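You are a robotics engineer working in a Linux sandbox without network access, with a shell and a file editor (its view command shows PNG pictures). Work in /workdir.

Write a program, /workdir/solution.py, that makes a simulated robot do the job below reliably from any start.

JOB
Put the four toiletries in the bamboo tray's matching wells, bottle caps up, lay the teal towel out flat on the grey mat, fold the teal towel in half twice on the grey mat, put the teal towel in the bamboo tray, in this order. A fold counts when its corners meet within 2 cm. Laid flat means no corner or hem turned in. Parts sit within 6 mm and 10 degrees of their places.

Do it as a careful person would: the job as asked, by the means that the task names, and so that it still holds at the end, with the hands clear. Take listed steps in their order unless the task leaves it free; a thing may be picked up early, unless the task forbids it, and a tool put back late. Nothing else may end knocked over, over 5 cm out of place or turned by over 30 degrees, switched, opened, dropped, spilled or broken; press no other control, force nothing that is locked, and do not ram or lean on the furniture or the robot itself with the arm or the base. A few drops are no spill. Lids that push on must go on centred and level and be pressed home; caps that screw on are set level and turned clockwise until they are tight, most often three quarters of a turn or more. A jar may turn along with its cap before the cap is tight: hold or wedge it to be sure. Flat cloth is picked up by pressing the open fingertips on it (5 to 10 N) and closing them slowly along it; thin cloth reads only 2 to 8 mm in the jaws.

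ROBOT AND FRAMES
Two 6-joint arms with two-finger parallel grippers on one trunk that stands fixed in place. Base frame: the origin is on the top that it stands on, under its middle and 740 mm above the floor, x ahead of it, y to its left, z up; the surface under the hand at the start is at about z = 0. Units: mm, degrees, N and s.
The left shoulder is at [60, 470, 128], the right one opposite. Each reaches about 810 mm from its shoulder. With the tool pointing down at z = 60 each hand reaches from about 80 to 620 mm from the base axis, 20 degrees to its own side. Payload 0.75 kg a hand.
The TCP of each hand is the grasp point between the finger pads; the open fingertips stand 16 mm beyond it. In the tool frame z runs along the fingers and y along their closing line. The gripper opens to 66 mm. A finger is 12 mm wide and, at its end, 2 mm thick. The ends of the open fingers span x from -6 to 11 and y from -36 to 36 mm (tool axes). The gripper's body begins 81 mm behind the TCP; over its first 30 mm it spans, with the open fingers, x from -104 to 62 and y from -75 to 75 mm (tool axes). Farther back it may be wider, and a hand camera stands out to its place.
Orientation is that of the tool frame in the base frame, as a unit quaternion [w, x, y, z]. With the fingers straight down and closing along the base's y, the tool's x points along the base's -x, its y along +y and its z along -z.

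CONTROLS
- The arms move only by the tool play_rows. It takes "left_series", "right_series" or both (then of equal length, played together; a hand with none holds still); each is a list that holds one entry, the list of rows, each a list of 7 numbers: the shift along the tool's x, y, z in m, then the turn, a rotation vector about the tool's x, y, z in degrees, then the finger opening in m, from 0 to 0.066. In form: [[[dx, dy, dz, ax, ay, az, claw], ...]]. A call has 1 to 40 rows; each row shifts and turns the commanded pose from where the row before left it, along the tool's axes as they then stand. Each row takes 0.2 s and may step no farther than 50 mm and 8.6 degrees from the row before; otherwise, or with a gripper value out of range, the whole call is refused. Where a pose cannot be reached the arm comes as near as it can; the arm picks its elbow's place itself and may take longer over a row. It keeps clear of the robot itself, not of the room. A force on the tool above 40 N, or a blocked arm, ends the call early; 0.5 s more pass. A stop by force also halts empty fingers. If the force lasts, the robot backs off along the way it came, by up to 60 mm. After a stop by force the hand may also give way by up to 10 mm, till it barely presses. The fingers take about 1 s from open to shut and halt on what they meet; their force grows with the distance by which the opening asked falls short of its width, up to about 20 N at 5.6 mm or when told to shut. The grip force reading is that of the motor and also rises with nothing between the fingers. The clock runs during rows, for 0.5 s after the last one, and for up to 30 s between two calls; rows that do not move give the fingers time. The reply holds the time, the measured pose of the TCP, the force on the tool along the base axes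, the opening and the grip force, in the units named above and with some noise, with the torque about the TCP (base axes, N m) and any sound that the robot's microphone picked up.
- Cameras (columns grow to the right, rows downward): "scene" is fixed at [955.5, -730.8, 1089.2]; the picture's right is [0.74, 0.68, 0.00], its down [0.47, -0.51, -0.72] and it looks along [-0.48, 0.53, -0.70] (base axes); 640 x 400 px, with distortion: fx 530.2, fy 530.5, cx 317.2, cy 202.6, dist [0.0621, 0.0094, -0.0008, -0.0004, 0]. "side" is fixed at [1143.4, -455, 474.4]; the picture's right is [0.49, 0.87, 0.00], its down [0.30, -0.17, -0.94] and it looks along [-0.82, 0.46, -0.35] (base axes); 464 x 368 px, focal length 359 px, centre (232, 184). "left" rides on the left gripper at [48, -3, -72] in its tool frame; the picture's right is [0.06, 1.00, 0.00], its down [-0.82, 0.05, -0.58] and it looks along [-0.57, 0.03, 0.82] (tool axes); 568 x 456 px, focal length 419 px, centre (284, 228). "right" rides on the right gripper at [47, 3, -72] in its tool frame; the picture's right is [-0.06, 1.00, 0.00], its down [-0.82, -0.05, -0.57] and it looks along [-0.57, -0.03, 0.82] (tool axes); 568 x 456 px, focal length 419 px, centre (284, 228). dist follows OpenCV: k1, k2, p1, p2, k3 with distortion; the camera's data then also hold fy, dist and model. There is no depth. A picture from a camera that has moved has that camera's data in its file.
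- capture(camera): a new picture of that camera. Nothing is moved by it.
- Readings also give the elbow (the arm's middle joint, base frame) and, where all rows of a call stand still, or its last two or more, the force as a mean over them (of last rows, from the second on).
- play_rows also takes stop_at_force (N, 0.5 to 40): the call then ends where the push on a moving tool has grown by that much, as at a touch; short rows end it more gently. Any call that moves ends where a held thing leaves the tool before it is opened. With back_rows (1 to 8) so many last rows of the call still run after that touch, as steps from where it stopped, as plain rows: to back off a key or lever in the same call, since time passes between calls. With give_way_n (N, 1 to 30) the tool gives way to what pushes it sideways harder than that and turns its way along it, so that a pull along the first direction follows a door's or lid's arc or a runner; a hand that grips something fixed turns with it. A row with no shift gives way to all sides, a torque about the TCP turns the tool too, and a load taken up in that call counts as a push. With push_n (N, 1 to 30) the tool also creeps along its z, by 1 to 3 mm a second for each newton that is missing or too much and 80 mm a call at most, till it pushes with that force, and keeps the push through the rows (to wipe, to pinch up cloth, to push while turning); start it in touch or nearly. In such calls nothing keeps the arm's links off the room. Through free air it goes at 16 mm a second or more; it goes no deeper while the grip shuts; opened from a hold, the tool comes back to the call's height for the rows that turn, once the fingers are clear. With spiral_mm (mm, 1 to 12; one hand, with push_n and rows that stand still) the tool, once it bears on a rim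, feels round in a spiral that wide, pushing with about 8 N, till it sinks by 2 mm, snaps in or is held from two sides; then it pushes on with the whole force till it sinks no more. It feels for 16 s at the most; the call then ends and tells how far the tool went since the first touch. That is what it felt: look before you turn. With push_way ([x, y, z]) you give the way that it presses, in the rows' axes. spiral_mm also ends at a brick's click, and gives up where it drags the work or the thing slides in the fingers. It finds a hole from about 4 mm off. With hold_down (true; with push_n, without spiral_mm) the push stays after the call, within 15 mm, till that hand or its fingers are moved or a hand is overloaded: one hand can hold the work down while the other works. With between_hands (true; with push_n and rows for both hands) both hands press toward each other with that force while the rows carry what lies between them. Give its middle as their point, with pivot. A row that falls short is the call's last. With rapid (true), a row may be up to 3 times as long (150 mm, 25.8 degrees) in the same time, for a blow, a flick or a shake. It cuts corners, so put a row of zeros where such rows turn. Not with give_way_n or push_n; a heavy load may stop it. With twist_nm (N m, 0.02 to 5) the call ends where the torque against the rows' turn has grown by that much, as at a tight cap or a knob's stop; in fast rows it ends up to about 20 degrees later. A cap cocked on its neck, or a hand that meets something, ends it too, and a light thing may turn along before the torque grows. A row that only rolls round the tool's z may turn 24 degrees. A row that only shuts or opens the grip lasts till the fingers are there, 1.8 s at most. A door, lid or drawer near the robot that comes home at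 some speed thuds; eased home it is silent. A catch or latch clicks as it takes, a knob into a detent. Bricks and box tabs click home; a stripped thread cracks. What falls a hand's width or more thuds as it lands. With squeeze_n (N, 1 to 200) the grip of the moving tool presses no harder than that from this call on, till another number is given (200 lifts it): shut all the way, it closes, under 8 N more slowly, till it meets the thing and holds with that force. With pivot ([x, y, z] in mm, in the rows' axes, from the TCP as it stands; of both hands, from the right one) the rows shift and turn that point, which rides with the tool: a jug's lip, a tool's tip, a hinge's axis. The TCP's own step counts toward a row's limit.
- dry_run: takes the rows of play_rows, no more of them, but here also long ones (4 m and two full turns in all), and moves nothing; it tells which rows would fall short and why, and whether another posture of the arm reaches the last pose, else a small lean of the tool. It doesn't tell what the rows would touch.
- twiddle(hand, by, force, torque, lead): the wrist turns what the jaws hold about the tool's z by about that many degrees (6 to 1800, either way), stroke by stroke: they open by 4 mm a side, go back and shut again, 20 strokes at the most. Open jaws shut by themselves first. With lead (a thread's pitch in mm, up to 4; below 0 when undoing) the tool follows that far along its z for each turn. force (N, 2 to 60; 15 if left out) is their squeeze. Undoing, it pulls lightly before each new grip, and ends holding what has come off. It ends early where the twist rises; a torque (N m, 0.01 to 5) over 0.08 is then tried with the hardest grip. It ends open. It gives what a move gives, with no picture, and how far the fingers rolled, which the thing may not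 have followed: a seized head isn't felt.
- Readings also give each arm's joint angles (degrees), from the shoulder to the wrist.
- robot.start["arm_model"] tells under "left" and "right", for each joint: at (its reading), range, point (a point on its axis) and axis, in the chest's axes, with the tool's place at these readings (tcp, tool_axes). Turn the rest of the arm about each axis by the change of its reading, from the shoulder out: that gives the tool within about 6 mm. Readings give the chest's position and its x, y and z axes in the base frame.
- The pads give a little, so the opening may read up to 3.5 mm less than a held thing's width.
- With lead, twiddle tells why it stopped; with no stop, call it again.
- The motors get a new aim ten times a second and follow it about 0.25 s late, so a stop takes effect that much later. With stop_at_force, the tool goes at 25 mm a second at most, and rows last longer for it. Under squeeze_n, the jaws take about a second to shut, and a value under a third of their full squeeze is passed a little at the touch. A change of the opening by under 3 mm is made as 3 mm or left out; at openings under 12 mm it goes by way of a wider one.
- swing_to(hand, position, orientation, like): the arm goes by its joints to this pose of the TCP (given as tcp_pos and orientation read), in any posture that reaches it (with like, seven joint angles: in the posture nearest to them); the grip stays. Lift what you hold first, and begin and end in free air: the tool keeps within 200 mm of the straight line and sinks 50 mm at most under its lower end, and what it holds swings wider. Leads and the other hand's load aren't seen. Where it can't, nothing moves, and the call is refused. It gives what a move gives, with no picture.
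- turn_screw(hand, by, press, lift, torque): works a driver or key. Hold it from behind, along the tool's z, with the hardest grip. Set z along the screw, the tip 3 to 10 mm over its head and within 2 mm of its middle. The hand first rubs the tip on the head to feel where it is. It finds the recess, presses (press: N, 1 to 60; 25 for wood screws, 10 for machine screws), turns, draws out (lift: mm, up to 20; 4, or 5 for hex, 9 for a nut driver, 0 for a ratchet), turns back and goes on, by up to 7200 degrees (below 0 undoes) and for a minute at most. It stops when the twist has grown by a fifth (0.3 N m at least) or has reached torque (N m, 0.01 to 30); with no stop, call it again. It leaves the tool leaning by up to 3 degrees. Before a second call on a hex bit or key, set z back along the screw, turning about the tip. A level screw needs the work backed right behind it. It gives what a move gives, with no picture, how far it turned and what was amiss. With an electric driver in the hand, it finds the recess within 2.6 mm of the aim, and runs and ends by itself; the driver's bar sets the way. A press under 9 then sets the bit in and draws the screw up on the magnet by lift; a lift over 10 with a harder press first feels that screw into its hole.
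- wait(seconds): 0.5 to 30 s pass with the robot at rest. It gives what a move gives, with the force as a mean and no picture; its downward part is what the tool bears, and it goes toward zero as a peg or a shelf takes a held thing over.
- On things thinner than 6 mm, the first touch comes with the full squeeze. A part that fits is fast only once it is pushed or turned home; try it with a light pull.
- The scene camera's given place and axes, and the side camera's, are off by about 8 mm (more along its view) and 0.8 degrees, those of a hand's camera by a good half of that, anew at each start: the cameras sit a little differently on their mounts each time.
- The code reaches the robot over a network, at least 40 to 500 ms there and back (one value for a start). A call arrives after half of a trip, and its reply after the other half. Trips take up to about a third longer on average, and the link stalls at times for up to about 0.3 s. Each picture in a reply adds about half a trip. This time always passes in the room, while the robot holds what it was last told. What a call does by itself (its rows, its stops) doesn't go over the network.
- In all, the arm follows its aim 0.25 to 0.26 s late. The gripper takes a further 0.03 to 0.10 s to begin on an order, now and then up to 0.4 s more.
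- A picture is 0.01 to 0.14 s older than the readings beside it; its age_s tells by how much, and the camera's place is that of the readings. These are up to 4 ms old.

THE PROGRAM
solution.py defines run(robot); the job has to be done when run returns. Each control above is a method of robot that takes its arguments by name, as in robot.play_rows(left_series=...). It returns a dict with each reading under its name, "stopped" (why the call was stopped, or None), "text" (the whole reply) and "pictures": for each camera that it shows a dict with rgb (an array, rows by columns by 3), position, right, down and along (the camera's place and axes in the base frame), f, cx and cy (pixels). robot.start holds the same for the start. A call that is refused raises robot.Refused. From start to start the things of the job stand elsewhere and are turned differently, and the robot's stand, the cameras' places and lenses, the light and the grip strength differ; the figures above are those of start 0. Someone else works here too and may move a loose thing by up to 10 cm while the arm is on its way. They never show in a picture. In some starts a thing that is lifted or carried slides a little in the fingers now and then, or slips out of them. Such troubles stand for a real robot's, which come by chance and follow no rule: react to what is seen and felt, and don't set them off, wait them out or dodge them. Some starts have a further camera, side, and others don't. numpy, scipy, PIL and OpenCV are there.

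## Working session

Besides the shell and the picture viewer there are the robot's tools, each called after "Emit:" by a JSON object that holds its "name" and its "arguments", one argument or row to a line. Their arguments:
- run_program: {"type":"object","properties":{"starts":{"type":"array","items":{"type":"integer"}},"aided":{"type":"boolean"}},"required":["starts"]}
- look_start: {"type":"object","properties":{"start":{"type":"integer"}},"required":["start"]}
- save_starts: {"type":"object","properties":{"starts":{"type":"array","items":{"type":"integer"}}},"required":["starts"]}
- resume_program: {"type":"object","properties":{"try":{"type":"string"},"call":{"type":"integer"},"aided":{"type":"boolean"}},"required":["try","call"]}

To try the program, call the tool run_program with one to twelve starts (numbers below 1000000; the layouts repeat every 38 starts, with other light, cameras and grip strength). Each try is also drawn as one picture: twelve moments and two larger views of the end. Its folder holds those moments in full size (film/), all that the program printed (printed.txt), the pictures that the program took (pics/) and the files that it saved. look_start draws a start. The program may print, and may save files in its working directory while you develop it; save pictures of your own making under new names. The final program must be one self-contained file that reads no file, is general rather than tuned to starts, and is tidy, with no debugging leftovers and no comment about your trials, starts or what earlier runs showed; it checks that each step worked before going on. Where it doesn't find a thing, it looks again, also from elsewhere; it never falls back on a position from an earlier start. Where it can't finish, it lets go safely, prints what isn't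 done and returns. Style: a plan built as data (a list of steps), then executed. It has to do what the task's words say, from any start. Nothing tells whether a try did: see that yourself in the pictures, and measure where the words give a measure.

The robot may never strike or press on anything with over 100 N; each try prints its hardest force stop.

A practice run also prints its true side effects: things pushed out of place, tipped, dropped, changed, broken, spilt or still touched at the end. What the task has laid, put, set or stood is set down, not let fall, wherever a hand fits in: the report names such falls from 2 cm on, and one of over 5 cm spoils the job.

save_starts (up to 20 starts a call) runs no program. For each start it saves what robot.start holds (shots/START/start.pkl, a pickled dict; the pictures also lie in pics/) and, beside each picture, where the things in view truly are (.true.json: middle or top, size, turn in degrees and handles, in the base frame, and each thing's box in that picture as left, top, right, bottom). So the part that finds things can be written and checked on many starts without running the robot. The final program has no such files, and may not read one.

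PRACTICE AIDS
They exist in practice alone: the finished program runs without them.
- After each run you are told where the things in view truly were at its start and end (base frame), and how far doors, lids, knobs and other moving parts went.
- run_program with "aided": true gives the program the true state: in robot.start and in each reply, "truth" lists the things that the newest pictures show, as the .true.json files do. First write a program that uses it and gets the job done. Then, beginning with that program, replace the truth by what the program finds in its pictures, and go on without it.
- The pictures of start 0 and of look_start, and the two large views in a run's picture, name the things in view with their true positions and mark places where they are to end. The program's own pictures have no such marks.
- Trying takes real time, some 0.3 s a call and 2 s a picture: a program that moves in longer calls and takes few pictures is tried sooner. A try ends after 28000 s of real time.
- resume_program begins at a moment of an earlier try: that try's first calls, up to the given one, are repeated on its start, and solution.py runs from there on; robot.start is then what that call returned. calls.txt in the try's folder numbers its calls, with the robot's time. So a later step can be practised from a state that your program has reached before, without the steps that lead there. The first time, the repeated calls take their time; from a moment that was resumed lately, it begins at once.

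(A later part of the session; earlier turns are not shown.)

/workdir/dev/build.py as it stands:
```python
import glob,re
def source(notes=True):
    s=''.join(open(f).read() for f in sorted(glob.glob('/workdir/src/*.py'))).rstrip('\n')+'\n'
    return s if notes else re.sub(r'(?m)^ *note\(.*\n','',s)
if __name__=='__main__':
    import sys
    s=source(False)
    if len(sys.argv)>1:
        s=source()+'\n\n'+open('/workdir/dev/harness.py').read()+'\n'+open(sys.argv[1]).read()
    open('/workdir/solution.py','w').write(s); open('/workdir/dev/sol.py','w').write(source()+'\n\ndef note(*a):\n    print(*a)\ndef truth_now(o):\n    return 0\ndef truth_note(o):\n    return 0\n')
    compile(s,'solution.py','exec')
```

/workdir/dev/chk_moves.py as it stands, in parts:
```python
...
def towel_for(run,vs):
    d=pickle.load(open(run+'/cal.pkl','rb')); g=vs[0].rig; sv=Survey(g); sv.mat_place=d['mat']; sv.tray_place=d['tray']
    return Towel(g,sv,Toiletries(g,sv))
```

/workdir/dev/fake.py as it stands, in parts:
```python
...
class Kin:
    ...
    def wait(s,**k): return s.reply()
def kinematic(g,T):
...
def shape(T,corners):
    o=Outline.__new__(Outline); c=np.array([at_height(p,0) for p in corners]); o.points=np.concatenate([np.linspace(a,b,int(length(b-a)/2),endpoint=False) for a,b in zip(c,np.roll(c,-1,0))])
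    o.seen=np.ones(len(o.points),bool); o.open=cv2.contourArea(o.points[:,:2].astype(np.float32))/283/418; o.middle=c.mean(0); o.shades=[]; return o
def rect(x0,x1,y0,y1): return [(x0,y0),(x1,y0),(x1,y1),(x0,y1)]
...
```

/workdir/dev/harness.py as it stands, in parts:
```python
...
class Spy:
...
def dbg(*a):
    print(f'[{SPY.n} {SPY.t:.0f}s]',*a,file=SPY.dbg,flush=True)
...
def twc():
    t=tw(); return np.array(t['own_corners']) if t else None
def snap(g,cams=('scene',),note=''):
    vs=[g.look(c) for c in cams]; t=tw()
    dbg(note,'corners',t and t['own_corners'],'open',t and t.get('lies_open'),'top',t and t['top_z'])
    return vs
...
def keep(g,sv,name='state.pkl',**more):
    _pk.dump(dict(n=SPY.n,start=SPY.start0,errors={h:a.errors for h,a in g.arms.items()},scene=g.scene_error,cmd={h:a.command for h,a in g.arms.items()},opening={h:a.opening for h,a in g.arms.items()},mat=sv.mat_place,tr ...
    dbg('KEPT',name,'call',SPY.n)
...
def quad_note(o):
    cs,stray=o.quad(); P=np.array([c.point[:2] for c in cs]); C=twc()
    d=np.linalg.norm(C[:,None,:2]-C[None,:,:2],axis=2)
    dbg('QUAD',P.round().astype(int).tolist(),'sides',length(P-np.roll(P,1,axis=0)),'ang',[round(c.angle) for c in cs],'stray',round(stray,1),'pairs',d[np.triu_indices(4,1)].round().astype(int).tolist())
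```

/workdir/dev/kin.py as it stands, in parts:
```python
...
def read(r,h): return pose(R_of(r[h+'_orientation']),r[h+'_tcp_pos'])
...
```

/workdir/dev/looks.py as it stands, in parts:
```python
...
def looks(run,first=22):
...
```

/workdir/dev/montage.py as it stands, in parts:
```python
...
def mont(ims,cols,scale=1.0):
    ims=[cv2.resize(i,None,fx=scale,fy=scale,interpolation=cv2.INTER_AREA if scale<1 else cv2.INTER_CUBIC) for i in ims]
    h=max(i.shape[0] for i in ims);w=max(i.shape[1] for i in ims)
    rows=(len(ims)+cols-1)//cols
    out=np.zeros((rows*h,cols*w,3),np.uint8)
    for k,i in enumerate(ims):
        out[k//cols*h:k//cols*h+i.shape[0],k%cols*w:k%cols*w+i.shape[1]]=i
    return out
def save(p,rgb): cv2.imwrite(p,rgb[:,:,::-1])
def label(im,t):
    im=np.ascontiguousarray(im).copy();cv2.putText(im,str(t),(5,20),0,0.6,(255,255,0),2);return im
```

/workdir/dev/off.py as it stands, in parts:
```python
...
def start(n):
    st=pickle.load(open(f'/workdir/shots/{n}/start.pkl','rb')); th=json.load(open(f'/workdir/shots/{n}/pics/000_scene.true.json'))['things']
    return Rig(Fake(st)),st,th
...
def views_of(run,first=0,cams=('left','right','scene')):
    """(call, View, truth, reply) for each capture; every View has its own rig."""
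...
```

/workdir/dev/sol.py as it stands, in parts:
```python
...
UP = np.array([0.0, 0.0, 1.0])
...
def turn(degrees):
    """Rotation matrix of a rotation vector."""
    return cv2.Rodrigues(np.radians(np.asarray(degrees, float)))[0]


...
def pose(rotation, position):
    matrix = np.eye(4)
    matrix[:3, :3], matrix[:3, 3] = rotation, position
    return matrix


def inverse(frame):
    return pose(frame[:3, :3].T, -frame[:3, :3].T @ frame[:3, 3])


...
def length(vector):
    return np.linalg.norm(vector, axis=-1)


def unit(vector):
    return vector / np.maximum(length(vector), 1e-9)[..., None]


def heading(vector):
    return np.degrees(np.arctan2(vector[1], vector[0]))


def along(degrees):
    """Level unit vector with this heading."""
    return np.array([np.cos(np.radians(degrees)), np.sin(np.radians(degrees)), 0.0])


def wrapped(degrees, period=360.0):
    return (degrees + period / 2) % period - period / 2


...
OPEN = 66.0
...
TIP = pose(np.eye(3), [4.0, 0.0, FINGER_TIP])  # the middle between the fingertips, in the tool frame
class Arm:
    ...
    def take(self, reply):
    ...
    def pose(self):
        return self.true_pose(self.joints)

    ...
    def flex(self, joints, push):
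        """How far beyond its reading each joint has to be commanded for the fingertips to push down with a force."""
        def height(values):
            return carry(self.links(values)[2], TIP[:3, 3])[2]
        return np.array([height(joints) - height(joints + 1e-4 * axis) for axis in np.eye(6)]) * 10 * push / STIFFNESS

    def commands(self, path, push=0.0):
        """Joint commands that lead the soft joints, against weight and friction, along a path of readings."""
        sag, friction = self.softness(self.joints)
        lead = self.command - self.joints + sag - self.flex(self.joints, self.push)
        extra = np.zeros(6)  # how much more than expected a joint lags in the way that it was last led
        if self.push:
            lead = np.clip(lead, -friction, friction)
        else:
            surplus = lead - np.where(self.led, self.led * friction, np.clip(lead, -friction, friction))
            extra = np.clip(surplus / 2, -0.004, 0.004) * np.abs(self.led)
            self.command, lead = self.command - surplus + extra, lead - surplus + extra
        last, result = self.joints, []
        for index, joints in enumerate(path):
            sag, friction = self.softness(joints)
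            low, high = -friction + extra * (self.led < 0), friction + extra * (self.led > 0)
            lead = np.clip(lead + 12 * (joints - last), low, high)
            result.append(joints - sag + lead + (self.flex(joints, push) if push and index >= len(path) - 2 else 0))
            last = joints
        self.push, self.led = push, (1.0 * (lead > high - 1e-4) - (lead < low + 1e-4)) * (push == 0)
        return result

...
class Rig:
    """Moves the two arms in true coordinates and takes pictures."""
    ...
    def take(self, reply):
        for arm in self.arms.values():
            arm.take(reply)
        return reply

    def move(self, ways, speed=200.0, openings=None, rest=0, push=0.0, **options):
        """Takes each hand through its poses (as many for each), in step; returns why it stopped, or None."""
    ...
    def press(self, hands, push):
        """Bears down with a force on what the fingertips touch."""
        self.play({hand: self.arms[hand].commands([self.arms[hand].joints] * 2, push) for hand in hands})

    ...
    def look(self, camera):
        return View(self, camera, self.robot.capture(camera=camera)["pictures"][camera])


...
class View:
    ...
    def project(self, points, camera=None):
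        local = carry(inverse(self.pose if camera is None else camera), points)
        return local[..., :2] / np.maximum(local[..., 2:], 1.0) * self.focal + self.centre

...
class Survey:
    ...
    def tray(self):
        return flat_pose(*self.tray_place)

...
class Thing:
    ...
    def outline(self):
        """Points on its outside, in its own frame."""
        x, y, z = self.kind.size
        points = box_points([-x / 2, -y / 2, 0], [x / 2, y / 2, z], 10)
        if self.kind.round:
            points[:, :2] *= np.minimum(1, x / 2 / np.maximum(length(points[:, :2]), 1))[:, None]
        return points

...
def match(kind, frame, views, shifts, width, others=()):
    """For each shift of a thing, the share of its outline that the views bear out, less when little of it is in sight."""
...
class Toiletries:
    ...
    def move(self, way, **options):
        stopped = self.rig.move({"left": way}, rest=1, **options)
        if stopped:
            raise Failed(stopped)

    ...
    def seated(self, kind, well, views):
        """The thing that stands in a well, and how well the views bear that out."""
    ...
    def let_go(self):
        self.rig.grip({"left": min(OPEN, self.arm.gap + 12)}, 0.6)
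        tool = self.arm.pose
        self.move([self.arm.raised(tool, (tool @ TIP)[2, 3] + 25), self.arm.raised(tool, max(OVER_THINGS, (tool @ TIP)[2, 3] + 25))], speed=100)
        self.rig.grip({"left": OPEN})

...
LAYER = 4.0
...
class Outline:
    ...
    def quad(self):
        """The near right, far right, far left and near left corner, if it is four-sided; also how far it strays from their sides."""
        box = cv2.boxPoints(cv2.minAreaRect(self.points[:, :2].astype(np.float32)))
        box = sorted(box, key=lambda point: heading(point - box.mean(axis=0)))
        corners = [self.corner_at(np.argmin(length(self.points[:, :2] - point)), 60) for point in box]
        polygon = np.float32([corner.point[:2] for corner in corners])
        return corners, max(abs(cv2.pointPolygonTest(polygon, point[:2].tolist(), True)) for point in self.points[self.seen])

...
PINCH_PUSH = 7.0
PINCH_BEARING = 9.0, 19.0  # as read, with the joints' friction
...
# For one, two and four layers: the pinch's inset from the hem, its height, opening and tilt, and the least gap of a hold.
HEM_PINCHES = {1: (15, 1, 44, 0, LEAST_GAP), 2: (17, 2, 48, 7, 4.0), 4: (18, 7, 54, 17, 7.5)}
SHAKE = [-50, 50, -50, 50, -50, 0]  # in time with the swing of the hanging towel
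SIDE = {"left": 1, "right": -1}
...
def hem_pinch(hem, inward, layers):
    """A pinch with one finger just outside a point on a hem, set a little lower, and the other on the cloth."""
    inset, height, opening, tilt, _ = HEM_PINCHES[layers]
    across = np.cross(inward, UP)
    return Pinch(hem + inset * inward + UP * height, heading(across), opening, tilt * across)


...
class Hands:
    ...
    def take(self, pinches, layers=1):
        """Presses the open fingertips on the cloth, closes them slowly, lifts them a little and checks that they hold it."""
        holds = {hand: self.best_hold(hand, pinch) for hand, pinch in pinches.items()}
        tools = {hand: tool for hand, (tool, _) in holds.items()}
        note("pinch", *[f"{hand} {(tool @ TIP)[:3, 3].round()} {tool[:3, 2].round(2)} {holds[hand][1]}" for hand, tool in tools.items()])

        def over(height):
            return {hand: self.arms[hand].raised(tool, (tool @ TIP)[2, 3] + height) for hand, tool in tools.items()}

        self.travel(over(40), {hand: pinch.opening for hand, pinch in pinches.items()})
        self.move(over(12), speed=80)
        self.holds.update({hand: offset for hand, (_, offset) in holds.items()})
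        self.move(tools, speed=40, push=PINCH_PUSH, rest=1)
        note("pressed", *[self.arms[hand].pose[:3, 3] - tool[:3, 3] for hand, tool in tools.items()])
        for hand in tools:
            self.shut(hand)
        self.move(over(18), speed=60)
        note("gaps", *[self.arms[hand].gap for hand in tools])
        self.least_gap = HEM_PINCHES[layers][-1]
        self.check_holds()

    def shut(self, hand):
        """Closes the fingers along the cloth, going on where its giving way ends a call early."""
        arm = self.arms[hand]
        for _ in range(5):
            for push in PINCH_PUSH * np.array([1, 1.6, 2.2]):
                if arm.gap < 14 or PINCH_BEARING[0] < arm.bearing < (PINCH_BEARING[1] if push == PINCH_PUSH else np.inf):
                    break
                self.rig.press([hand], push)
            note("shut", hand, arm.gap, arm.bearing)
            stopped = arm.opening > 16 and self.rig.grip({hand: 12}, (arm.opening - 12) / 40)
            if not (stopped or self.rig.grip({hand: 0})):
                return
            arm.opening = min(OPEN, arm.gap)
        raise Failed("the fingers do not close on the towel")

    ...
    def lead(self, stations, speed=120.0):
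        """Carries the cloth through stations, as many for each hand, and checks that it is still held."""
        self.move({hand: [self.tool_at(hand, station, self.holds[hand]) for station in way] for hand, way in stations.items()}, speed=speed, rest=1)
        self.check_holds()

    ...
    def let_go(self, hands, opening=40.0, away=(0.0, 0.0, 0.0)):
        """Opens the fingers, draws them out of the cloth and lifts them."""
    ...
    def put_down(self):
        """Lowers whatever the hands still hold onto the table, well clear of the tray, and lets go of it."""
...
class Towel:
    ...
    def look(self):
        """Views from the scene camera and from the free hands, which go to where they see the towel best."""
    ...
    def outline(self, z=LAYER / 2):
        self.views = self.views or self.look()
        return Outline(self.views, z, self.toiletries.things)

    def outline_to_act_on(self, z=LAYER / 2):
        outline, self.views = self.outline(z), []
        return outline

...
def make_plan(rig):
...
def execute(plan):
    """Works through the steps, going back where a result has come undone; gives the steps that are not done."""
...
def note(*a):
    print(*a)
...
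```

```bash
cd /workdir && cat dev/chk_towel.py dev/shots.py dev/montage.py; cat > dev/packs.py <<'EOF'
import sys,re; sys.path.insert(0,'/workdir/dev')
import numpy as np, pickle
for run in sys.argv[1:]:
    L=open(run+'/dbg.txt').read().split('\n'); tray=pickle.load(open(run+'/cal.pkl','rb'))['tray']
    for i,l in enumerate(L):
        m=re.match(r'\[(\d+) \d+s\] pinch left (\[[^\]]* 7\.\]) .* (\d+)$',l)
        if m and 'right' not in l:
            rest=L[i:i+16]; gap=next(x for x in rest if 'gaps' in x).split()[-1]
            k=next((j for j,x in enumerate(rest) if 'FAILED' in x or '] held' in x),None)
            if 'FAILED' in rest[k]: print(run[9:],m[1],m[3],'gap',gap,'failed'); continue
            held=np.array(eval(rest[k].split('held ')[1])); lk=next(x for x in L[i+k:] if '] look' in x); own=np.array(eval(lk.split('own ')[1].split(' seen')[0]))
            o=np.r_[tray[:2].round().astype(int)+[0,31],0]
            d=np.linalg.norm(own[:,None,:2]-own[None,:,:2],axis=2)
            print(run[9:],m[1],m[3],'gap',gap,'held',(held-o).tolist(),'end',(own-o).tolist(),'max',round(d.max()),lk.split(']')[0][1:].split()[0], 'stops',sum('STOP' in x for x in rest[:k]))
EOF
python3 dev/packs.py runs/033_start*
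```

```text
import sys,time; sys.path.insert(0,'/workdir/dev')
from off import *
def towel_of(t):
    x=[x for x in t or [] if 'towel' in x['name']]; return x[0] if x else None
def groups(run,first=0):
    out=[]
    for v in views_of(run,first):
        if out and v[0]-out[-1][-1][0]<=2 and np.allclose(v[1].rig.arms['left'].joints,out[-1][-1][1].rig.arms['left'].joints) and np.allclose(v[1].rig.arms['right'].joints,out[-1][-1][1].rig.arms['right'].joints): out[-1].append(v)
        else: out.append([v])
    return out
LO,HI=np.array([100,-620]),np.array([680,520])
def top(views,o=None,t=None,txt='',lo=LO,hi=HI,step=2.0,z=2):
    ims=[]
    for v in views:
        ims.append(np.stack([v.top_view(np.where(v.fingers,np.nan,v.rgb[...,k]),lo,hi,step,z) for k in range(3)],-1))
    im=ims[0]
    for m in ims[1:]: im=np.where(np.isnan(im),m,im)
    im=np.ascontiguousarray(np.clip(np.nan_to_num(im)*1.3,0,255).astype(np.uint8)[::-1,::-1])
    def px(p): return (int(round(im.shape[1]-1-(p[1]-lo[1])/step)),int(round(im.shape[0]-1-(p[0]-lo[0])/step)))
    if o is not None:
        for p,s in zip(o.points,o.seen): cv2.circle(im,px(p),0,(255,255,0) if s else (255,0,255),-1)
        for c in o.corners():
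            cv2.line(im,px(c.point),px(c.point+37*c.inward),(255,255,255) if c.square else (255,128,0),1)
    if t:
        for k,p in enumerate(t['own_corners']): cv2.circle(im,px(p),2,(255,0,0),-1); cv2.putText(im,str(k),px(p),0,0.45,(255,60,60),1)
    return label(im,txt)
if __name__=='__main__':
    ims=[]
    for run in sys.argv[1:]:
        for G in groups(run):
            if not any(v[1].camera=='scene' for v in G): continue
            vs=sorted([v[1] for v in G],key=lambda v:v.camera!='scene'); t=[towel_of(v[2]) for v in G if towel_of(v[2])]; t=t[0] if t else None
            if not t or t['top_z']>90: continue
            t0=time.time(); o=Outline(vs); q,fl=o.quad()
            print(run,G[0][0],len(vs),'open',t['lies_open'],'area',round(o.open,3),'stray',round(fl,1),[(round(c.angle),round(c.blunt,1),round(min(length(np.array(t['own_corners'])[:,:2]-c.point[:2])))) for c in q],round(time.time()-t0,2))
            ims.append(top(vs,o,t,f'{run[:3]} {G[0][0]}',hi=np.array([640,300])))
    save('/workdir/view/a.png',mont(ims[:15],3,1.0))
import sys; sys.path.insert(0,'/workdir/dev')
from off import *
# usage: shots.py COLS run:call[,call..] ...
ims=[]
for a in sys.argv[2:]:
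    run,cs=a.split(':'); L=readlog('/workdir/runs/'+run)
    for c in cs.split(','):
        n,kw,d=L[int(c)-0]
        for k in range(0,4):
            if L[int(c)+k][0]=='capture': n,kw,d=L[int(c)+k]; break
        im=np.asarray(d['pictures'][kw['camera']]['rgb']); im=np.clip(im*1.3,0,255).astype(np.uint8)
        im=cv2.copyMakeBorder(im,0,456-im.shape[0],0,640-im.shape[1],0)
        ims.append(label(np.ascontiguousarray(im),f'{run[4:]} {c} {kw["camera"]}'))
save('/workdir/view/b.png',mont(ims,int(sys.argv[1]),1.0))
import pickle,sys,cv2,numpy as np
def mont(ims,cols,scale=1.0):
    ims=[cv2.resize(i,None,fx=scale,fy=scale,interpolation=cv2.INTER_AREA if scale<1 else cv2.INTER_CUBIC) for i in ims]
    h=max(i.shape[0] for i in ims);w=max(i.shape[1] for i in ims)
    rows=(len(ims)+cols-1)//cols
    out=np.zeros((rows*h,cols*w,3),np.uint8)
    for k,i in enumerate(ims):
        out[k//cols*h:k//cols*h+i.shape[0],k%cols*w:k%cols*w+i.shape[1]]=i
    return out
def save(p,rgb): cv2.imwrite(p,rgb[:,:,::-1])
def label(im,t):
    im=np.ascontiguousarray(im).copy();cv2.putText(im,str(t),(5,20),0,0.6,(255,255,0),2);return im
start1 334 180 gap 11.2 held [[-92, -57, 50], [-97, -45, 16], [-71, -55, 74], [-86, -53, 61]] end [[-104, -64, 15], [-101, -65, 9], [-99, -60, 27], [-102, -59, 21]] max 6 352 stops 0
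start13 276 0 gap 10.9 held [[-45, -33, 8], [-80, -59, 9], [-75, -68, 31], [-63, -63, 56]] end [[-45, -33, 9], [-76, -75, 11], [-75, -71, 27], [-72, -70, 38]] max 52 294 stops 0
start13 441 0 gap 11.2 held [[-82, -54, 42], [-89, -49, 9], [-59, -67, 66], [-75, -67, 55]] end [[-91, -60, 15], [-89, -68, 9], [-87, -70, 27], [-90, -70, 21]] max 11 462 stops 1
start15 257 180 gap 11.3 held [[-102, -8, 19], [-87, -33, 21], [-88, -47, 41], [-77, -63, 58]] end [[-103, -1, 16], [-83, -48, 9], [-89, -51, 17], [-89, -64, 28]] max 65 275 stops 0
start15 458 180 gap 11.2 held [[-40, -49, 61], [-67, -61, 65], [-76, -64, 61], [-93, -49, 9]] end [[-72, -57, 30], [-88, -66, 20], [-95, -71, 15], [-95, -73, 9]] max 28 476 stops 0
start15 703 180 gap 11.2 held [[-83, -68, 48], [-76, -67, 58], [-91, -54, 9], [-94, -51, 30]] end [[-92, -74, 21], [-88, -75, 28], [-91, -71, 10], [-96, -67, 17]] max 11 724 stops 1
start15 912 0 gap 11.5 held [[-37, -50, 78], [-81, -58, 63], [-88, -49, 30], [-75, -24, 9]] end [[-90, -59, 38], [-98, -68, 15], [-91, -63, 11], [-90, -51, 9]] max 19 930 stops 0
start17 262 0 gap 9.6 failed
start17 290 0 gap 9.9 failed
start17 318 0 gap 10.1 held [[-98, -43, 17], [-82, -62, 20], [-92, -54, 44], [-84, -66, 53]] end [[-100, -45, 9], [-81, -65, 9], [-97, -58, 15], [-94, -68, 22]] max 28 335 stops 0
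start2 569 180 gap 11.3 held [[-80, -68, 59], [-73, -68, 68], [-93, -49, 39], [-91, -53, 51]] end [[-96, -71, 21], [-89, -75, 27], [-103, -65, 9], [-104, -66, 18]] max 17 587 stops 0
start2 766 180 gap 11.1 held [[-72, -71, 44], [-72, -60, 62], [-90, -52, 14], [-90, -50, 40]] end [[-80, -74, 21], [-86, -69, 26], [-93, -68, 9], [-98, -62, 19]] max 22 787 stops 1
start2 1003 0 gap 9.2 failed
start2 1031 0 gap 9.5 failed
start2 1059 0 gap 8.4 held [[-74, -57, 18], [-80, -61, 11], [-49, -72, 53], [-78, -55, 26]] end [[-74, -70, 15], [-77, -73, 9], [-69, -75, 27], [-80, -71, 23]] max 12 1080 stops 1
start24 328 0 gap 6.5 failed
start24 356 180 gap 7.8 failed
start24 384 180 gap 7.8 failed
start25 306 0 gap 11.5 held [[-95, -49, 27], [-93, -48, 47], [-86, -52, 68], [-64, -56, 79]] end [[-105, -63, 9], [-107, -58, 14], [-109, -58, 21], [-101, -62, 32]] max 9 326 stops 1
start33 294 180 gap 9.0 failed
start33 322 180 gap 8.7 failed
start33 350 180 gap 8.7 held [[-54, -72, 61], [-92, -57, 46], [-92, -51, 44], [-94, -54, 19]] end [[-84, -73, 32], [-96, -63, 16], [-102, -55, 15], [-93, -61, 9]] max 25 368 stops 0
start33 551 180 gap 11.1 held [[-93, -51, 9], [-89, -55, 14], [-85, -65, 26], [-70, -64, 52]] end [[-92, -69, 9], [-89, -71, 15], [-86, -74, 21], [-85, -69, 34]] max 8 569 stops 0
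start33 833 180 gap 11.1 held [[-61, -72, 65], [-90, -57, 39], [-87, -43, 30], [-96, -45, 9]] end [[-91, -71, 31], [-95, -67, 16], [-91, -57, 15], [-96, -69, 10]] max 14 851 stops 0
start33 1007 180 gap 11.1 held [[-90, -53, 9], [-90, -54, 15], [-86, -63, 40], [-71, -68, 56]] end [[-89, -71, 9], [-90, -71, 16], [-92, -68, 22], [-86, -70, 34]] max 6 1025 stops 0
start33 1205 180 gap 11.7 held [[-67, -73, 48], [-79, -66, 28], [-79, -57, 29], [-82, -59, 24]] end [[-77, -75, 30], [-80, -73, 15], [-80, -62, 15], [-83, -66, 9]] max 13 1223 stops 0
start40 375 180 gap 12.6 held [[-85, -62, 48], [-77, -67, 63], [-89, -56, 23], [-84, -63, 42]] end [[-98, -72, 21], [-89, -77, 27], [-92, -70, 9], [-96, -68, 15]] max 11 393 stops 0
start40 634 180 gap 11.2 held [[-89, -56, 20], [-87, -57, 40], [-73, -61, 59], [-44, -62, 73]] end [[-91, -61, 9], [-93, -67, 13], [-91, -65, 20], [-87, -69, 33]] max 9 655 stops 1
start40 849 0 gap 11.1 held [[-55, -63, 70], [-86, -52, 53], [-81, -54, 29], [-82, -42, 20]] end [[-85, -69, 31], [-96, -65, 11], [-83, -62, 9], [-86, -49, 9]] max 20 870 stops 1
start40 1032 0 gap 9.4 failed
start40 1060 180 gap 9.2 failed
start40 1088 180 gap 9.7 held [[-73, -57, 72], [-59, -59, 82], [-81, -53, 35], [-88, -49, 55]] end [[-99, -63, 21], [-94, -67, 26], [-89, -59, 9], [-105, -59, 16]] max 16 1108 stops 1
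start44 278 0 gap 11.5 held [[-88, -54, 9], [-90, -49, 19], [-86, -59, 62], [-42, -58, 83]] end [[-90, -73, 9], [-96, -68, 14], [-99, -69, 20], [-91, -68, 28]] max 10 298 stops 1
start44 1025 0 gap 9.2 failed
start44 1053 0 gap 9.8 failed
start44 1085 180 gap 12.3 held [[-76, -59, 36], [-68, -62, 56], [-82, -17, 21], [-67, -55, 9]] end [[-76, -69, 24], [-79, -68, 32], [-85, -17, 13], [-58, -67, 9]] max 57 1102 stops 0
start47 378 0 gap 8.8 failed
start47 410 0 gap 10.7 held [[-48, -66, 63], [-88, -59, 20], [-86, -59, 11], [-57, -25, 8]] end [[-86, -71, 33], [-88, -73, 14], [-84, -74, 9], [-57, -25, 8]] max 57 427 stops 0
start6 317 0 gap 11.2 held [[-78, -69, 62], [-69, -63, 70], [-89, -55, 32], [-90, -55, 48]] end [[-95, -74, 22], [-89, -71, 28], [-94, -69, 10], [-101, -68, 16]] max 12 334 stops 0
```

```bash
cd /workdir && cat > dev/packpics.py <<'EOF'
import sys; sys.path.insert(0,'/workdir/dev')
from off import *
ims=[]
for a in sys.argv[1:]:
    run,c=a.split(':'); c=int(c); V=[v for v in views_of(run,c-3) if v[0]<=c]
    tray=pickle.load(open(f'/workdir/runs/{run}/cal.pkl','rb'))['tray']
    row=[]
    for i,v,t,d in V:
        if v.camera=='right': continue
        p=v.project(np.array([tray[0],tray[1]+10,20.])); r=75 if v.camera=='scene' else 230
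        im=cv2.getRectSubPix(np.clip(v.rgb*1.3,0,255).astype(np.uint8),(2*r,int(1.6*r)),tuple(map(float,p))); row.append(cv2.resize(im,(400,320),interpolation=cv2.INTER_CUBIC))
    ims.append(label(np.hstack(row[-2:]),a[4:]))
save('/workdir/view/b.png',mont(ims,2))
EOF
python3 dev/packpics.py 033_start2:587 033_start25:326 033_start33:569 033_start40:393 033_start44:298 033_start15:724 033_start1:352 033_start13:294
```

```text
(no output)
```

View /workdir/view/b.png

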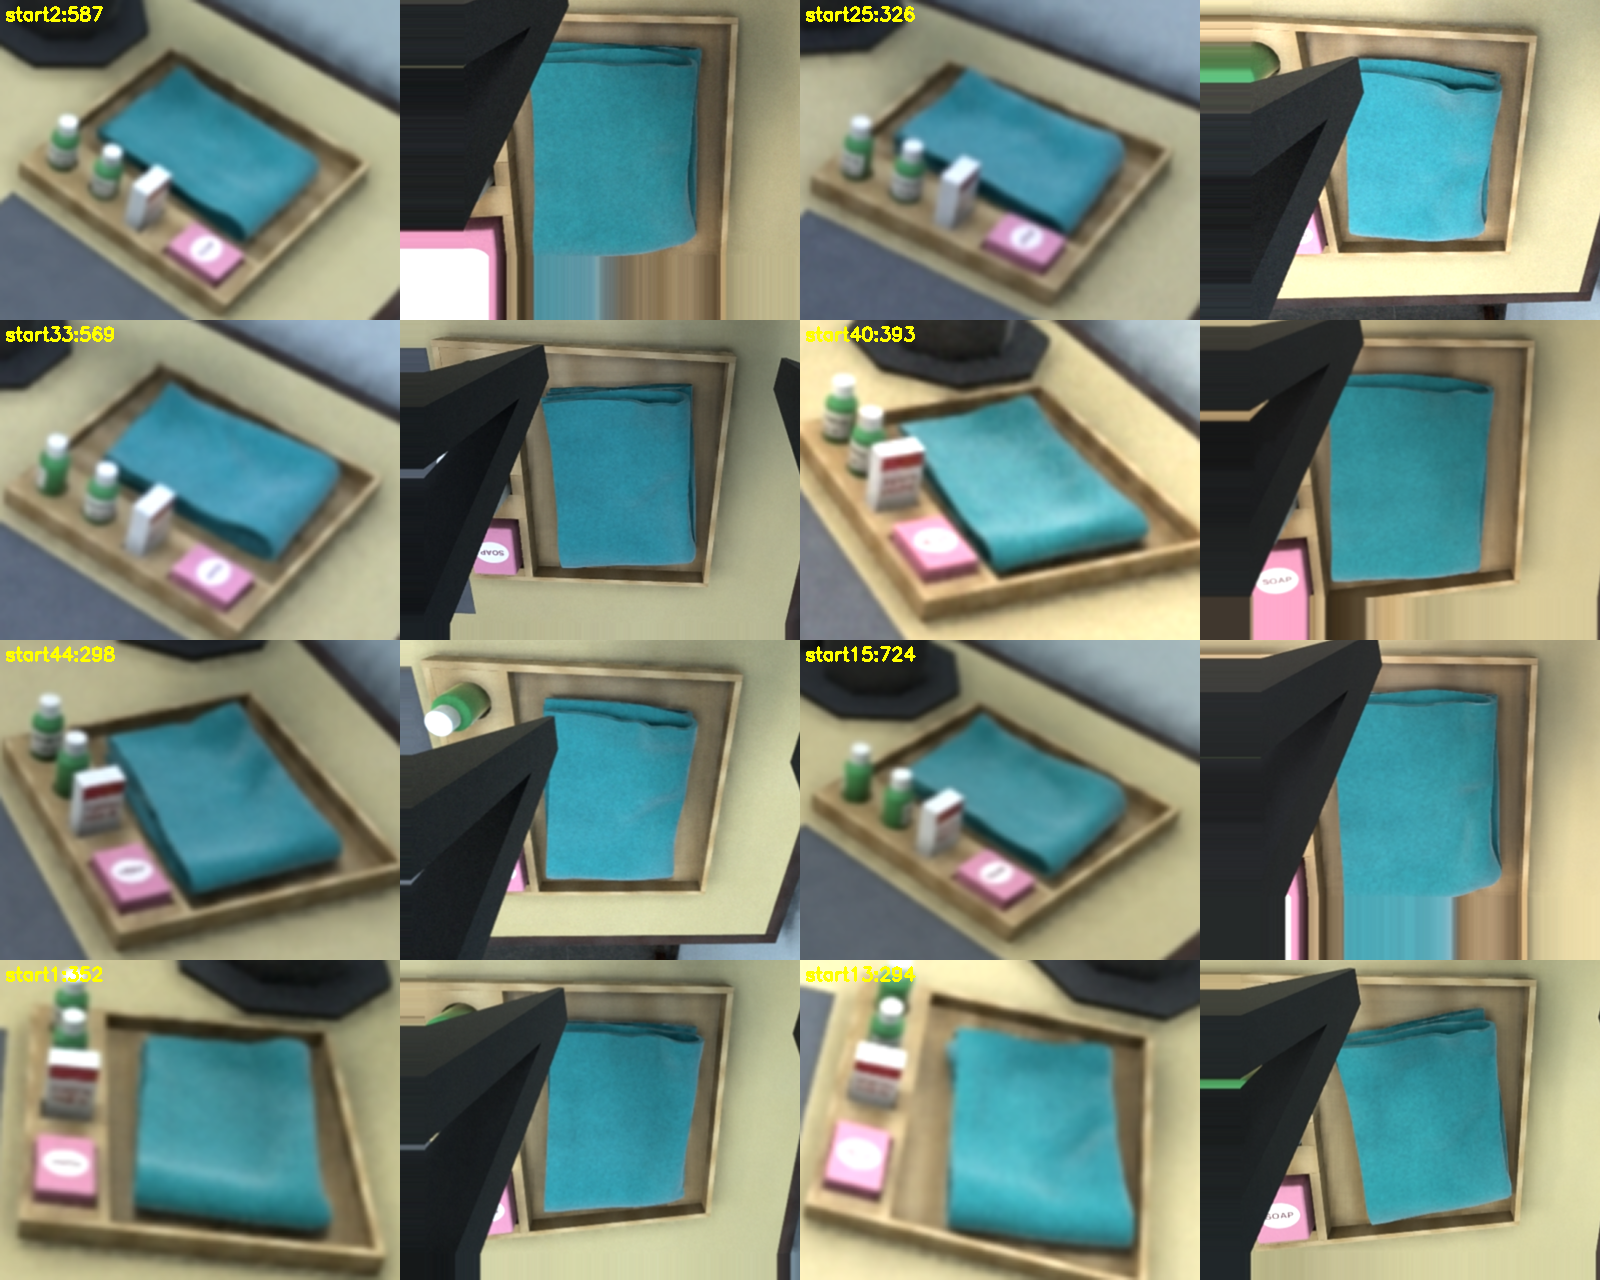

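```bash
cd /workdir && cat > dev/heldpics.py <<'EOF'
import sys; sys.path.insert(0,'/workdir/dev')
from off import *
ims=[]
for a in sys.argv[1:]:
    run,c=a.split(':'); c=int(c); V=[v for v in views_of(run,c-9) if v[0]<=c and v[1].camera=='scene']
    tray=pickle.load(open(f'/workdir/runs/{run}/cal.pkl','rb'))['tray']
    row=[]
    for i,v,t,d in [V[0],V[-1]]:
        p=v.project(np.array([tray[0]-30,tray[1]+10,40.])); r=60
        im=cv2.getRectSubPix(np.clip(d['pictures']['scene']['rgb']*1.3,0,255).astype(np.uint8),(2*r,int(1.6*r)),tuple(map(float,p))); row.append(cv2.resize(im,(400,320),interpolation=cv2.INTER_CUBIC))
    ims.append(label(np.hstack(row[-2:]),a[4:]))
save('/workdir/view/b.png',mont(ims,2))
EOF
python3 dev/heldpics.py 033_start13:294 033_start15:275 033_start47:427 033_start44:1102 033_start1:352 033_start13:462; grep -h "KEPT" runs/029_start*/dbg.txt | grep -v cal | head -30
```

```text
(no output)
```

View /workdir/view/b.png

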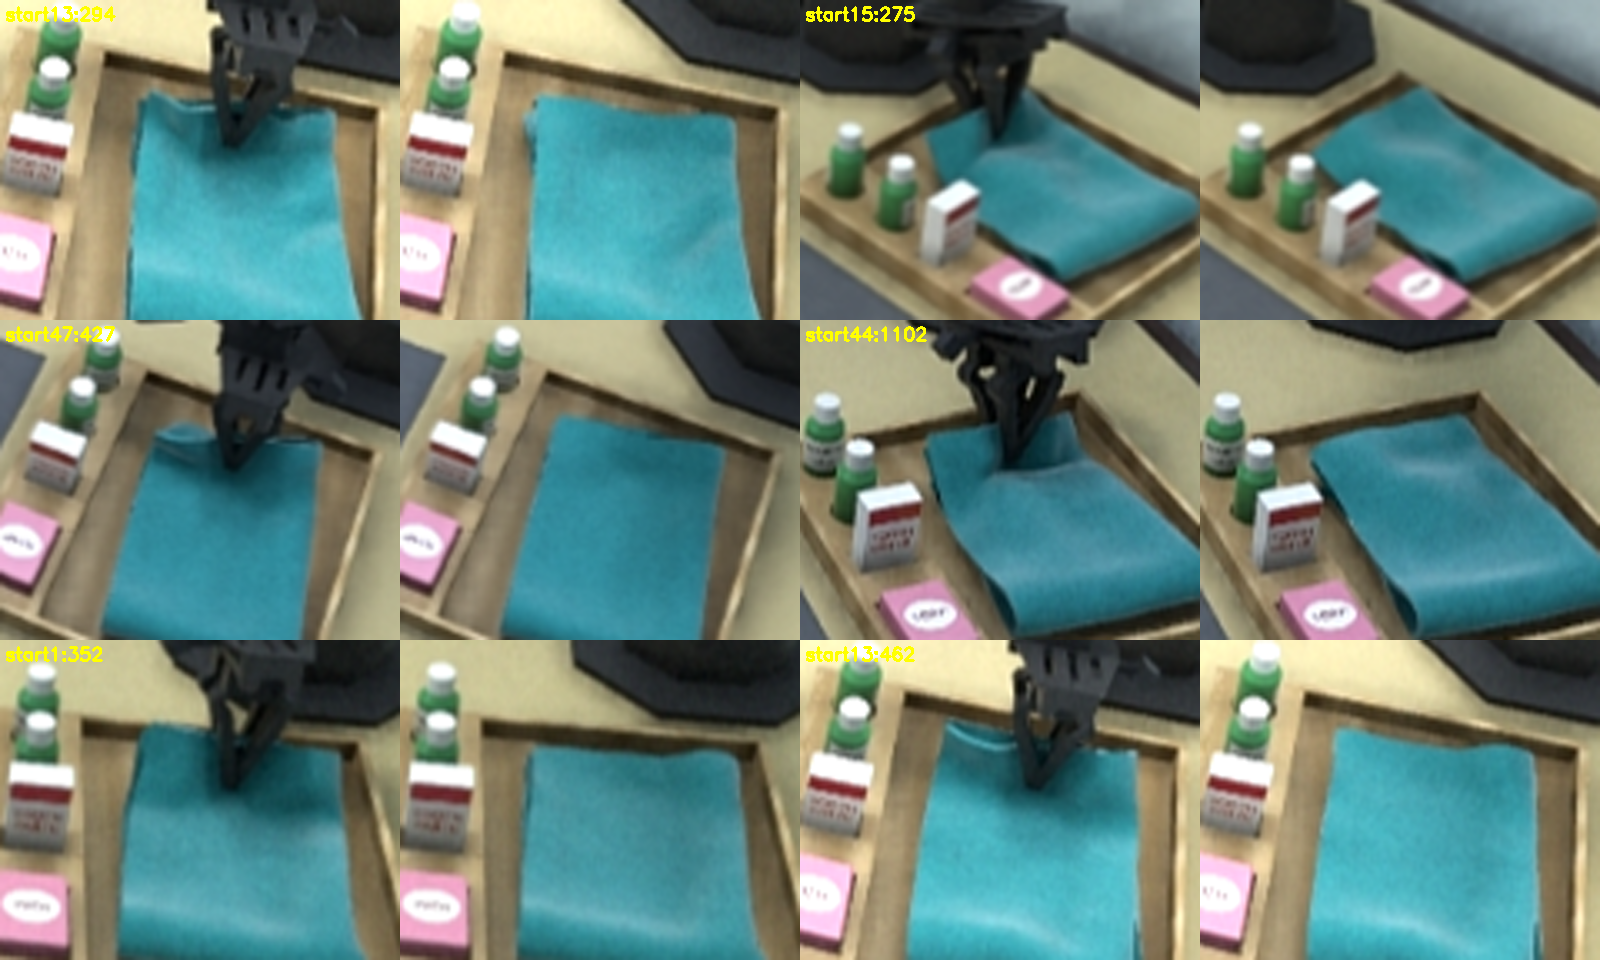

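```bash
cd /workdir && cp -r src src_033 && python3 - <<'EOF'
import re
p='src/20_arm.py'; s=open(p).read()
s=s.replace("(self.flex(joints, push) if push and index >= len(path) - 2 else 0))","(self.flex(joints, push) if push and (self.push or index >= len(path) - 2) else 0))")
open(p,'w').write(s)
p='src/80_cloth.py'; s=open(p).read()
s=s.replace("4: (18, 7, 54, 17, 7.5)}","4: (22, 7, 59, 14, 7.5)}")
s=s.replace('''        for hand in tools:
            self.shut(hand)
''','''        for hand in tools:
            if layers == 4:
                self.scoop(hand, pinches[hand])
            self.shut(hand)
''')
s=s.replace('''    def shut(self, hand):
        """Closes the fingers along the cloth, going on where its giving way ends a call early."""
        arm = self.arms[hand]
        for _ in range(5):
            for push in PINCH_PUSH * np.array([1, 1.6, 2.2]):
                if arm.gap < 14 or PINCH_BEARING[0] < arm.bearing < (PINCH_BEARING[1] if push == PINCH_PUSH else np.inf):
                    break
                self.rig.press([hand], push)
''','''    def bear_down(self, hand):
        """Presses anew, and harder each time, until the fingertips bear on the cloth as they should."""
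        arm = self.arms[hand]
        for push in PINCH_PUSH * np.array([1, 1.6, 2.2]):
            if arm.gap < 14 or PINCH_BEARING[0] < arm.bearing < (PINCH_BEARING[1] if push == PINCH_PUSH else np.inf):
                break
            self.rig.press([hand], push)

    def scoop(self, hand, pinch):
        """Tilts the hand further as it closes, so that the outer finger stays on the mat and gets under the lowest layer."""
        arm = self.arms[hand]
        self.bear_down(hand)
        note("scoop", arm.tip[:3, 3] - pinch.point, arm.bearing)
        tip = pose(turn(SCOOP_TILT * unit(pinch.tilt)) @ arm.tip[:3, :3], arm.tip[:3, 3] + 3 * np.cross(UP, unit(pinch.tilt)))
        if self.rig.move({hand: tip @ inverse(TIP)}, push=arm.push or PINCH_PUSH, openings={hand: SCOOP_OPENING}):
            arm.opening = min(OPEN, arm.gap)
        note("scooped", arm.tip[:3, 3] - pinch.point, arm.bearing, arm.gap)

    def shut(self, hand):
        """Closes the fingers along the cloth, going on where its giving way ends a call early."""
        arm = self.arms[hand]
        for _ in range(5):
            self.bear_down(hand)
''')
s=s.replace("SHAKE = [","SCOOP_TILT, SCOOP_OPENING = 16.0, 25.0\nSHAKE = [")
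open(p,'w').write(s)
EOF
cat > dev/exp_k1.py <<'EOF'
class Over(Exception): pass
def pairs():
    C=twc(); d=np.linalg.norm(C[:,None,:2]-C[None,:,:2],axis=2); return d[np.triu_indices(4,1)].round().astype(int).tolist()
def step_note(plan): return f"pairs {pairs()}"
VARS=[('a28',28,0,0),('a35t',35,1,0),('a45',45,0,0),('a68s',68,0,1),('a45s',45,0,1),('a28s',28,0,1)]
def trial(T,name,a,turned,steep):
    g=T.rig; H=T.hands; T.views=[]
    o=T.outline_to_act_on(2*LAYER); Q=[c.point for c in o.quad()[0]]; m=np.median(twc(),axis=0); m[2]=0
    k=int(np.argmin([length(q-m) for q in Q])); C=Q[k]; nb=sorted([Q[k-1],Q[(k+1)%4]],key=lambda q:length(q-C))
    e0=unit(nb[0]-C); n=unit(Q[k-2]+nb[1]-C-nb[0]); e=np.cross(UP,n); sg=np.sign(e@e0); e=e*sg
    before=pairs(); quad_note(o)
    hem=o.points[np.argmin(length(o.points-C-a*e0))]
    def frame(C,e,n):
        P=C+a*e+26*n; h=unit(C+70*e+102*n-P); L=(C+140*e+205*n-P)@h; return P,h,L
    P,h,L=frame(C,e,n); ang=wrapped(heading(h)-heading(n))
    pinch=hem_pinch(hem,n,4)
    if turned: pinch=hem_pinch(hem-5*h,h,4)
    n2=np.array([1.,0,0]); e2=np.cross(UP,n2)*sg; C2=np.array([375.,20,0])-102*n2-70*e2
    P2,h2,L=frame(C2,e2,n2); cl,cl2=(h,h2) if turned else (n,n2); yaw=heading(np.cross(cl2,UP))
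    def lean(cl,share): return np.zeros(3) if turned else share*ang*cl   # fingers point along the hang line
    pinch.later=[(P+0.25*L*h+110*UP,pinch.yaw,-lean(cl,0.5)),(P+0.6*L*h+(L+60)*UP,pinch.yaw,-lean(cl,1))]
    path=[(L+15,L+60,0,1),(L+15,L+30,0,1),(L+9,L-6,0,1)]+([(45,78,25,0.4),(14,52,35,0.1),(12,24,40,0)] if steep else [(63,59,15,0.3),(17,26,20,0)])
    pinch.later+=[(P2+s*h2+z*UP,yaw,-lean(cl2,sh),tilt*along(yaw)) for s,z,tilt,sh in path]
    H.take({'left':pinch},layers=4); gap=T.arms['left'].gap
    H.lead({'left':pinch.later[:4]},speed=100); g.robot.wait(seconds=0.5)
    snap(g,('scene',),'hang'); H.lead({'left':pinch.later[4:]},speed=70)
    snap(g,('scene',),'held'); held=twc()
    H.let_go(['left'],50,-15*cl2); g.look('scene')
    def rel(c): return np.c_[(c-C2)@n2,(c-C2)@e2,c[:,2]][np.argsort(twc()[:,2])].round().astype(int).tolist()
    dbg('TRIAL',name,'gap',gap,'before',max(before),'after',max(pairs()),'held',rel(held),'end',rel(twc()))
def run(robot):
    robot=Spy(robot); g=Rig(robot); robot.rig=g
    try:
        plan=make_plan(g); T=plan[2].act.__self__
        for s in plan:
            def act(f=s.act):
                if SPY.t>400: raise Over
                f()
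            s.act=act
        execute([plan[0]]+plan[2:5]); keep(g,T.survey,'folded.pkl')
        k0=int(abs(robot.start['pictures']['scene']['position'][0])*10)
        for k in range(6):
            if SPY.t>540: break
            try: trial(T,*VARS[(k0+k)%6])
            except Failed as f: dbg('FAILED',VARS[(k0+k)%6][0],f); T.hands.put_down()
        T.views=[]; quad_note(T.outline(2*LAYER))
    except Over: dbg('OVER')
    except Exception: dbg(_tb.format_exc())
EOF
python3 dev/build.py dev/exp_k1.py
python3 - <<'EOF'
import sys; sys.path.insert(0,'/workdir/dev')
from fake import *
import sol
sol.note=lambda *a: print('     ',*a) if a[0] in('pinch','scooped') else 0
run='runs/029_start24'; i,vs,o,t=looks(run)[0]; T=towel_for(run,vs); k=kinematic(T.rig,T); T.toiletries.things=seated(T); k.cloth=12
src=open('dev/exp_k1.py').read(); G=sol.__dict__; exec(src,G)
G.update(dbg=print,quad_note=lambda o:0,snap=lambda *a:0); T.rig.look=lambda c:0
for shp,c in ((rect(300,440,-145,60),(300,60)),(rect(273,478,-50,90),(273,-50))):
  T.outline=lambda z=0: shape(T,shp); G['twc']=lambda:np.array([[*c,3.]]*4)
  for v in G['VARS']:
    try: G['trial'](T,*v); a=T.arms['left']
    except Failed as e: print(v,e); T.hands.holds.clear()
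# direction of the lean
h=along(30); n=along(0); print(turn(-30*n)@[0,0,-1], 'should lean toward +y')
EOF
```

```text
      pinch left [328.  38.   7.] [ 0.   -0.24 -0.97] 0
      scooped [-0. -3. -0.] 12 25.0
TRIAL a28 gap 12 before 0 after 0 held [[27, 110, 3], [27, 110, 3], [27, 110, 3], [27, 110, 3]] end [[27, 110, 3], [27, 110, 3], [27, 110, 3], [27, 110, 3]]
      pinch left [343.  45.   7.] [ 0.1  -0.22 -0.97] 0
      scooped [ 1.25 -2.72 -0.  ] 12 25.0
TRIAL a35t gap 12 before 0 after 0 held [[27, 110, 3], [27, 110, 3], [27, 110, 3], [27, 110, 3]] end [[27, 110, 3], [27, 110, 3], [27, 110, 3], [27, 110, 3]]
      pinch left [346.  38.   7.] [ 0.   -0.24 -0.97] 0
      scooped [-0. -3.  0.] 12 25.0
TRIAL a45 gap 12 before 0 after 0 held [[27, 110, 3], [27, 110, 3], [27, 110, 3], [27, 110, 3]] end [[27, 110, 3], [27, 110, 3], [27, 110, 3], [27, 110, 3]]
      pinch left [368.  38.   7.] [ 0.   -0.24 -0.97] 0
      scooped [-0. -3.  0.] 12 25.0
TRIAL a68s gap 12 before 0 after 0 held [[27, 110, 3], [27, 110, 3], [27, 110, 3], [27, 110, 3]] end [[27, 110, 3], [27, 110, 3], [27, 110, 3], [27, 110, 3]]
      pinch left [346.  38.   7.] [ 0.   -0.24 -0.97] 0
      scooped [-0. -3.  0.] 12 25.0
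TRIAL a45s gap 12 before 0 after 0 held [[27, 110, 3], [27, 110, 3], [27, 110, 3], [27, 110, 3]] end [[27, 110, 3], [27, 110, 3], [27, 110, 3], [27, 110, 3]]
      pinch left [328.  38.   7.] [ 0.   -0.24 -0.97] 0
      scooped [-0. -3. -0.] 12 25.0
TRIAL a28s gap 12 before 0 after 0 held [[27, 110, 3], [27, 110, 3], [27, 110, 3], [27, 110, 3]] end [[27, 110, 3], [27, 110, 3], [27, 110, 3], [27, 110, 3]]
      pinch left [295. -22.   7.] [ 0.24  0.   -0.97] 0
      scooped [ 3. -0. -0.] 12 25.0
TRIAL a28 gap 12 before 0 after 0 held [[0, 0, 3], [0, 0, 3], [0, 0, 3], [0, 0, 3]] end [[0, 0, 3], [0, 0, 3], [0, 0, 3], [0, 0, 3]]
      pinch left [288.  -9.   7.] [ 0.22  0.1  -0.97] 0
      scooped [2.72 1.25 0.  ] 12 25.0
TRIAL a35t gap 12 before 0 after 0 held [[0, 0, 3], [0, 0, 3], [0, 0, 3], [0, 0, 3]] end [[0, 0, 3], [0, 0, 3], [0, 0, 3], [0, 0, 3]]
      pinch left [295.  -6.   7.] [ 0.24  0.   -0.97] 0
      scooped [3. 0. 0.] 12 25.0
TRIAL a45 gap 12 before 0 after 0 held [[0, 0, 3], [0, 0, 3], [0, 0, 3], [0, 0, 3]] end [[0, 0, 3], [0, 0, 3], [0, 0, 3], [0, 0, 3]]
      pinch left [295.  18.   7.] [ 0.24  0.   -0.97] 0
      scooped [ 3.  0. -0.] 12 25.0
TRIAL a68s gap 12 before 0 after 0 held [[0, 0, 3], [0, 0, 3], [0, 0, 3], [0, 0, 3]] end [[0, 0, 3], [0, 0, 3], [0, 0, 3], [0, 0, 3]]
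      pinch left [295.  -6.   7.] [ 0.24  0.   -0.97] 0
      scooped [3. 0. 0.] 12 25.0
TRIAL a45s gap 12 before 0 after 0 held [[0, 0, 3], [0, 0, 3], [0, 0, 3], [0, 0, 3]] end [[0, 0, 3], [0, 0, 3], [0, 0, 3], [0, 0, 3]]
      pinch left [295. -22.   7.] [ 0.24  0.   -0.97] 0
      scooped [ 3. -0. -0.] 12 25.0
TRIAL a28s gap 12 before 0 after 0 held [[0, 0, 3], [0, 0, 3], [0, 0, 3], [0, 0, 3]] end [[0, 0, 3], [0, 0, 3], [0, 0, 3], [0, 0, 3]]
[ 0.   -0.5  -0.87] should lean toward +y
```

```bash
cd /workdir && sed -i 's/-lean(cl/lean(cl/g' dev/exp_k1.py && python3 dev/build.py dev/exp_k1.py && grep -n "lean(cl" dev/exp_k1.py
```

```text
20:    def lean(cl,share): return np.zeros(3) if turned else share*ang*cl   # fingers point along the hang line
21:    pinch.later=[(P+0.25*L*h+110*UP,pinch.yaw,lean(cl,0.5)),(P+0.6*L*h+(L+60)*UP,pinch.yaw,lean(cl,1))]
23:    pinch.later+=[(P2+s*h2+z*UP,yaw,lean(cl2,sh),tilt*along(yaw)) for s,z,tilt,sh in path]
```

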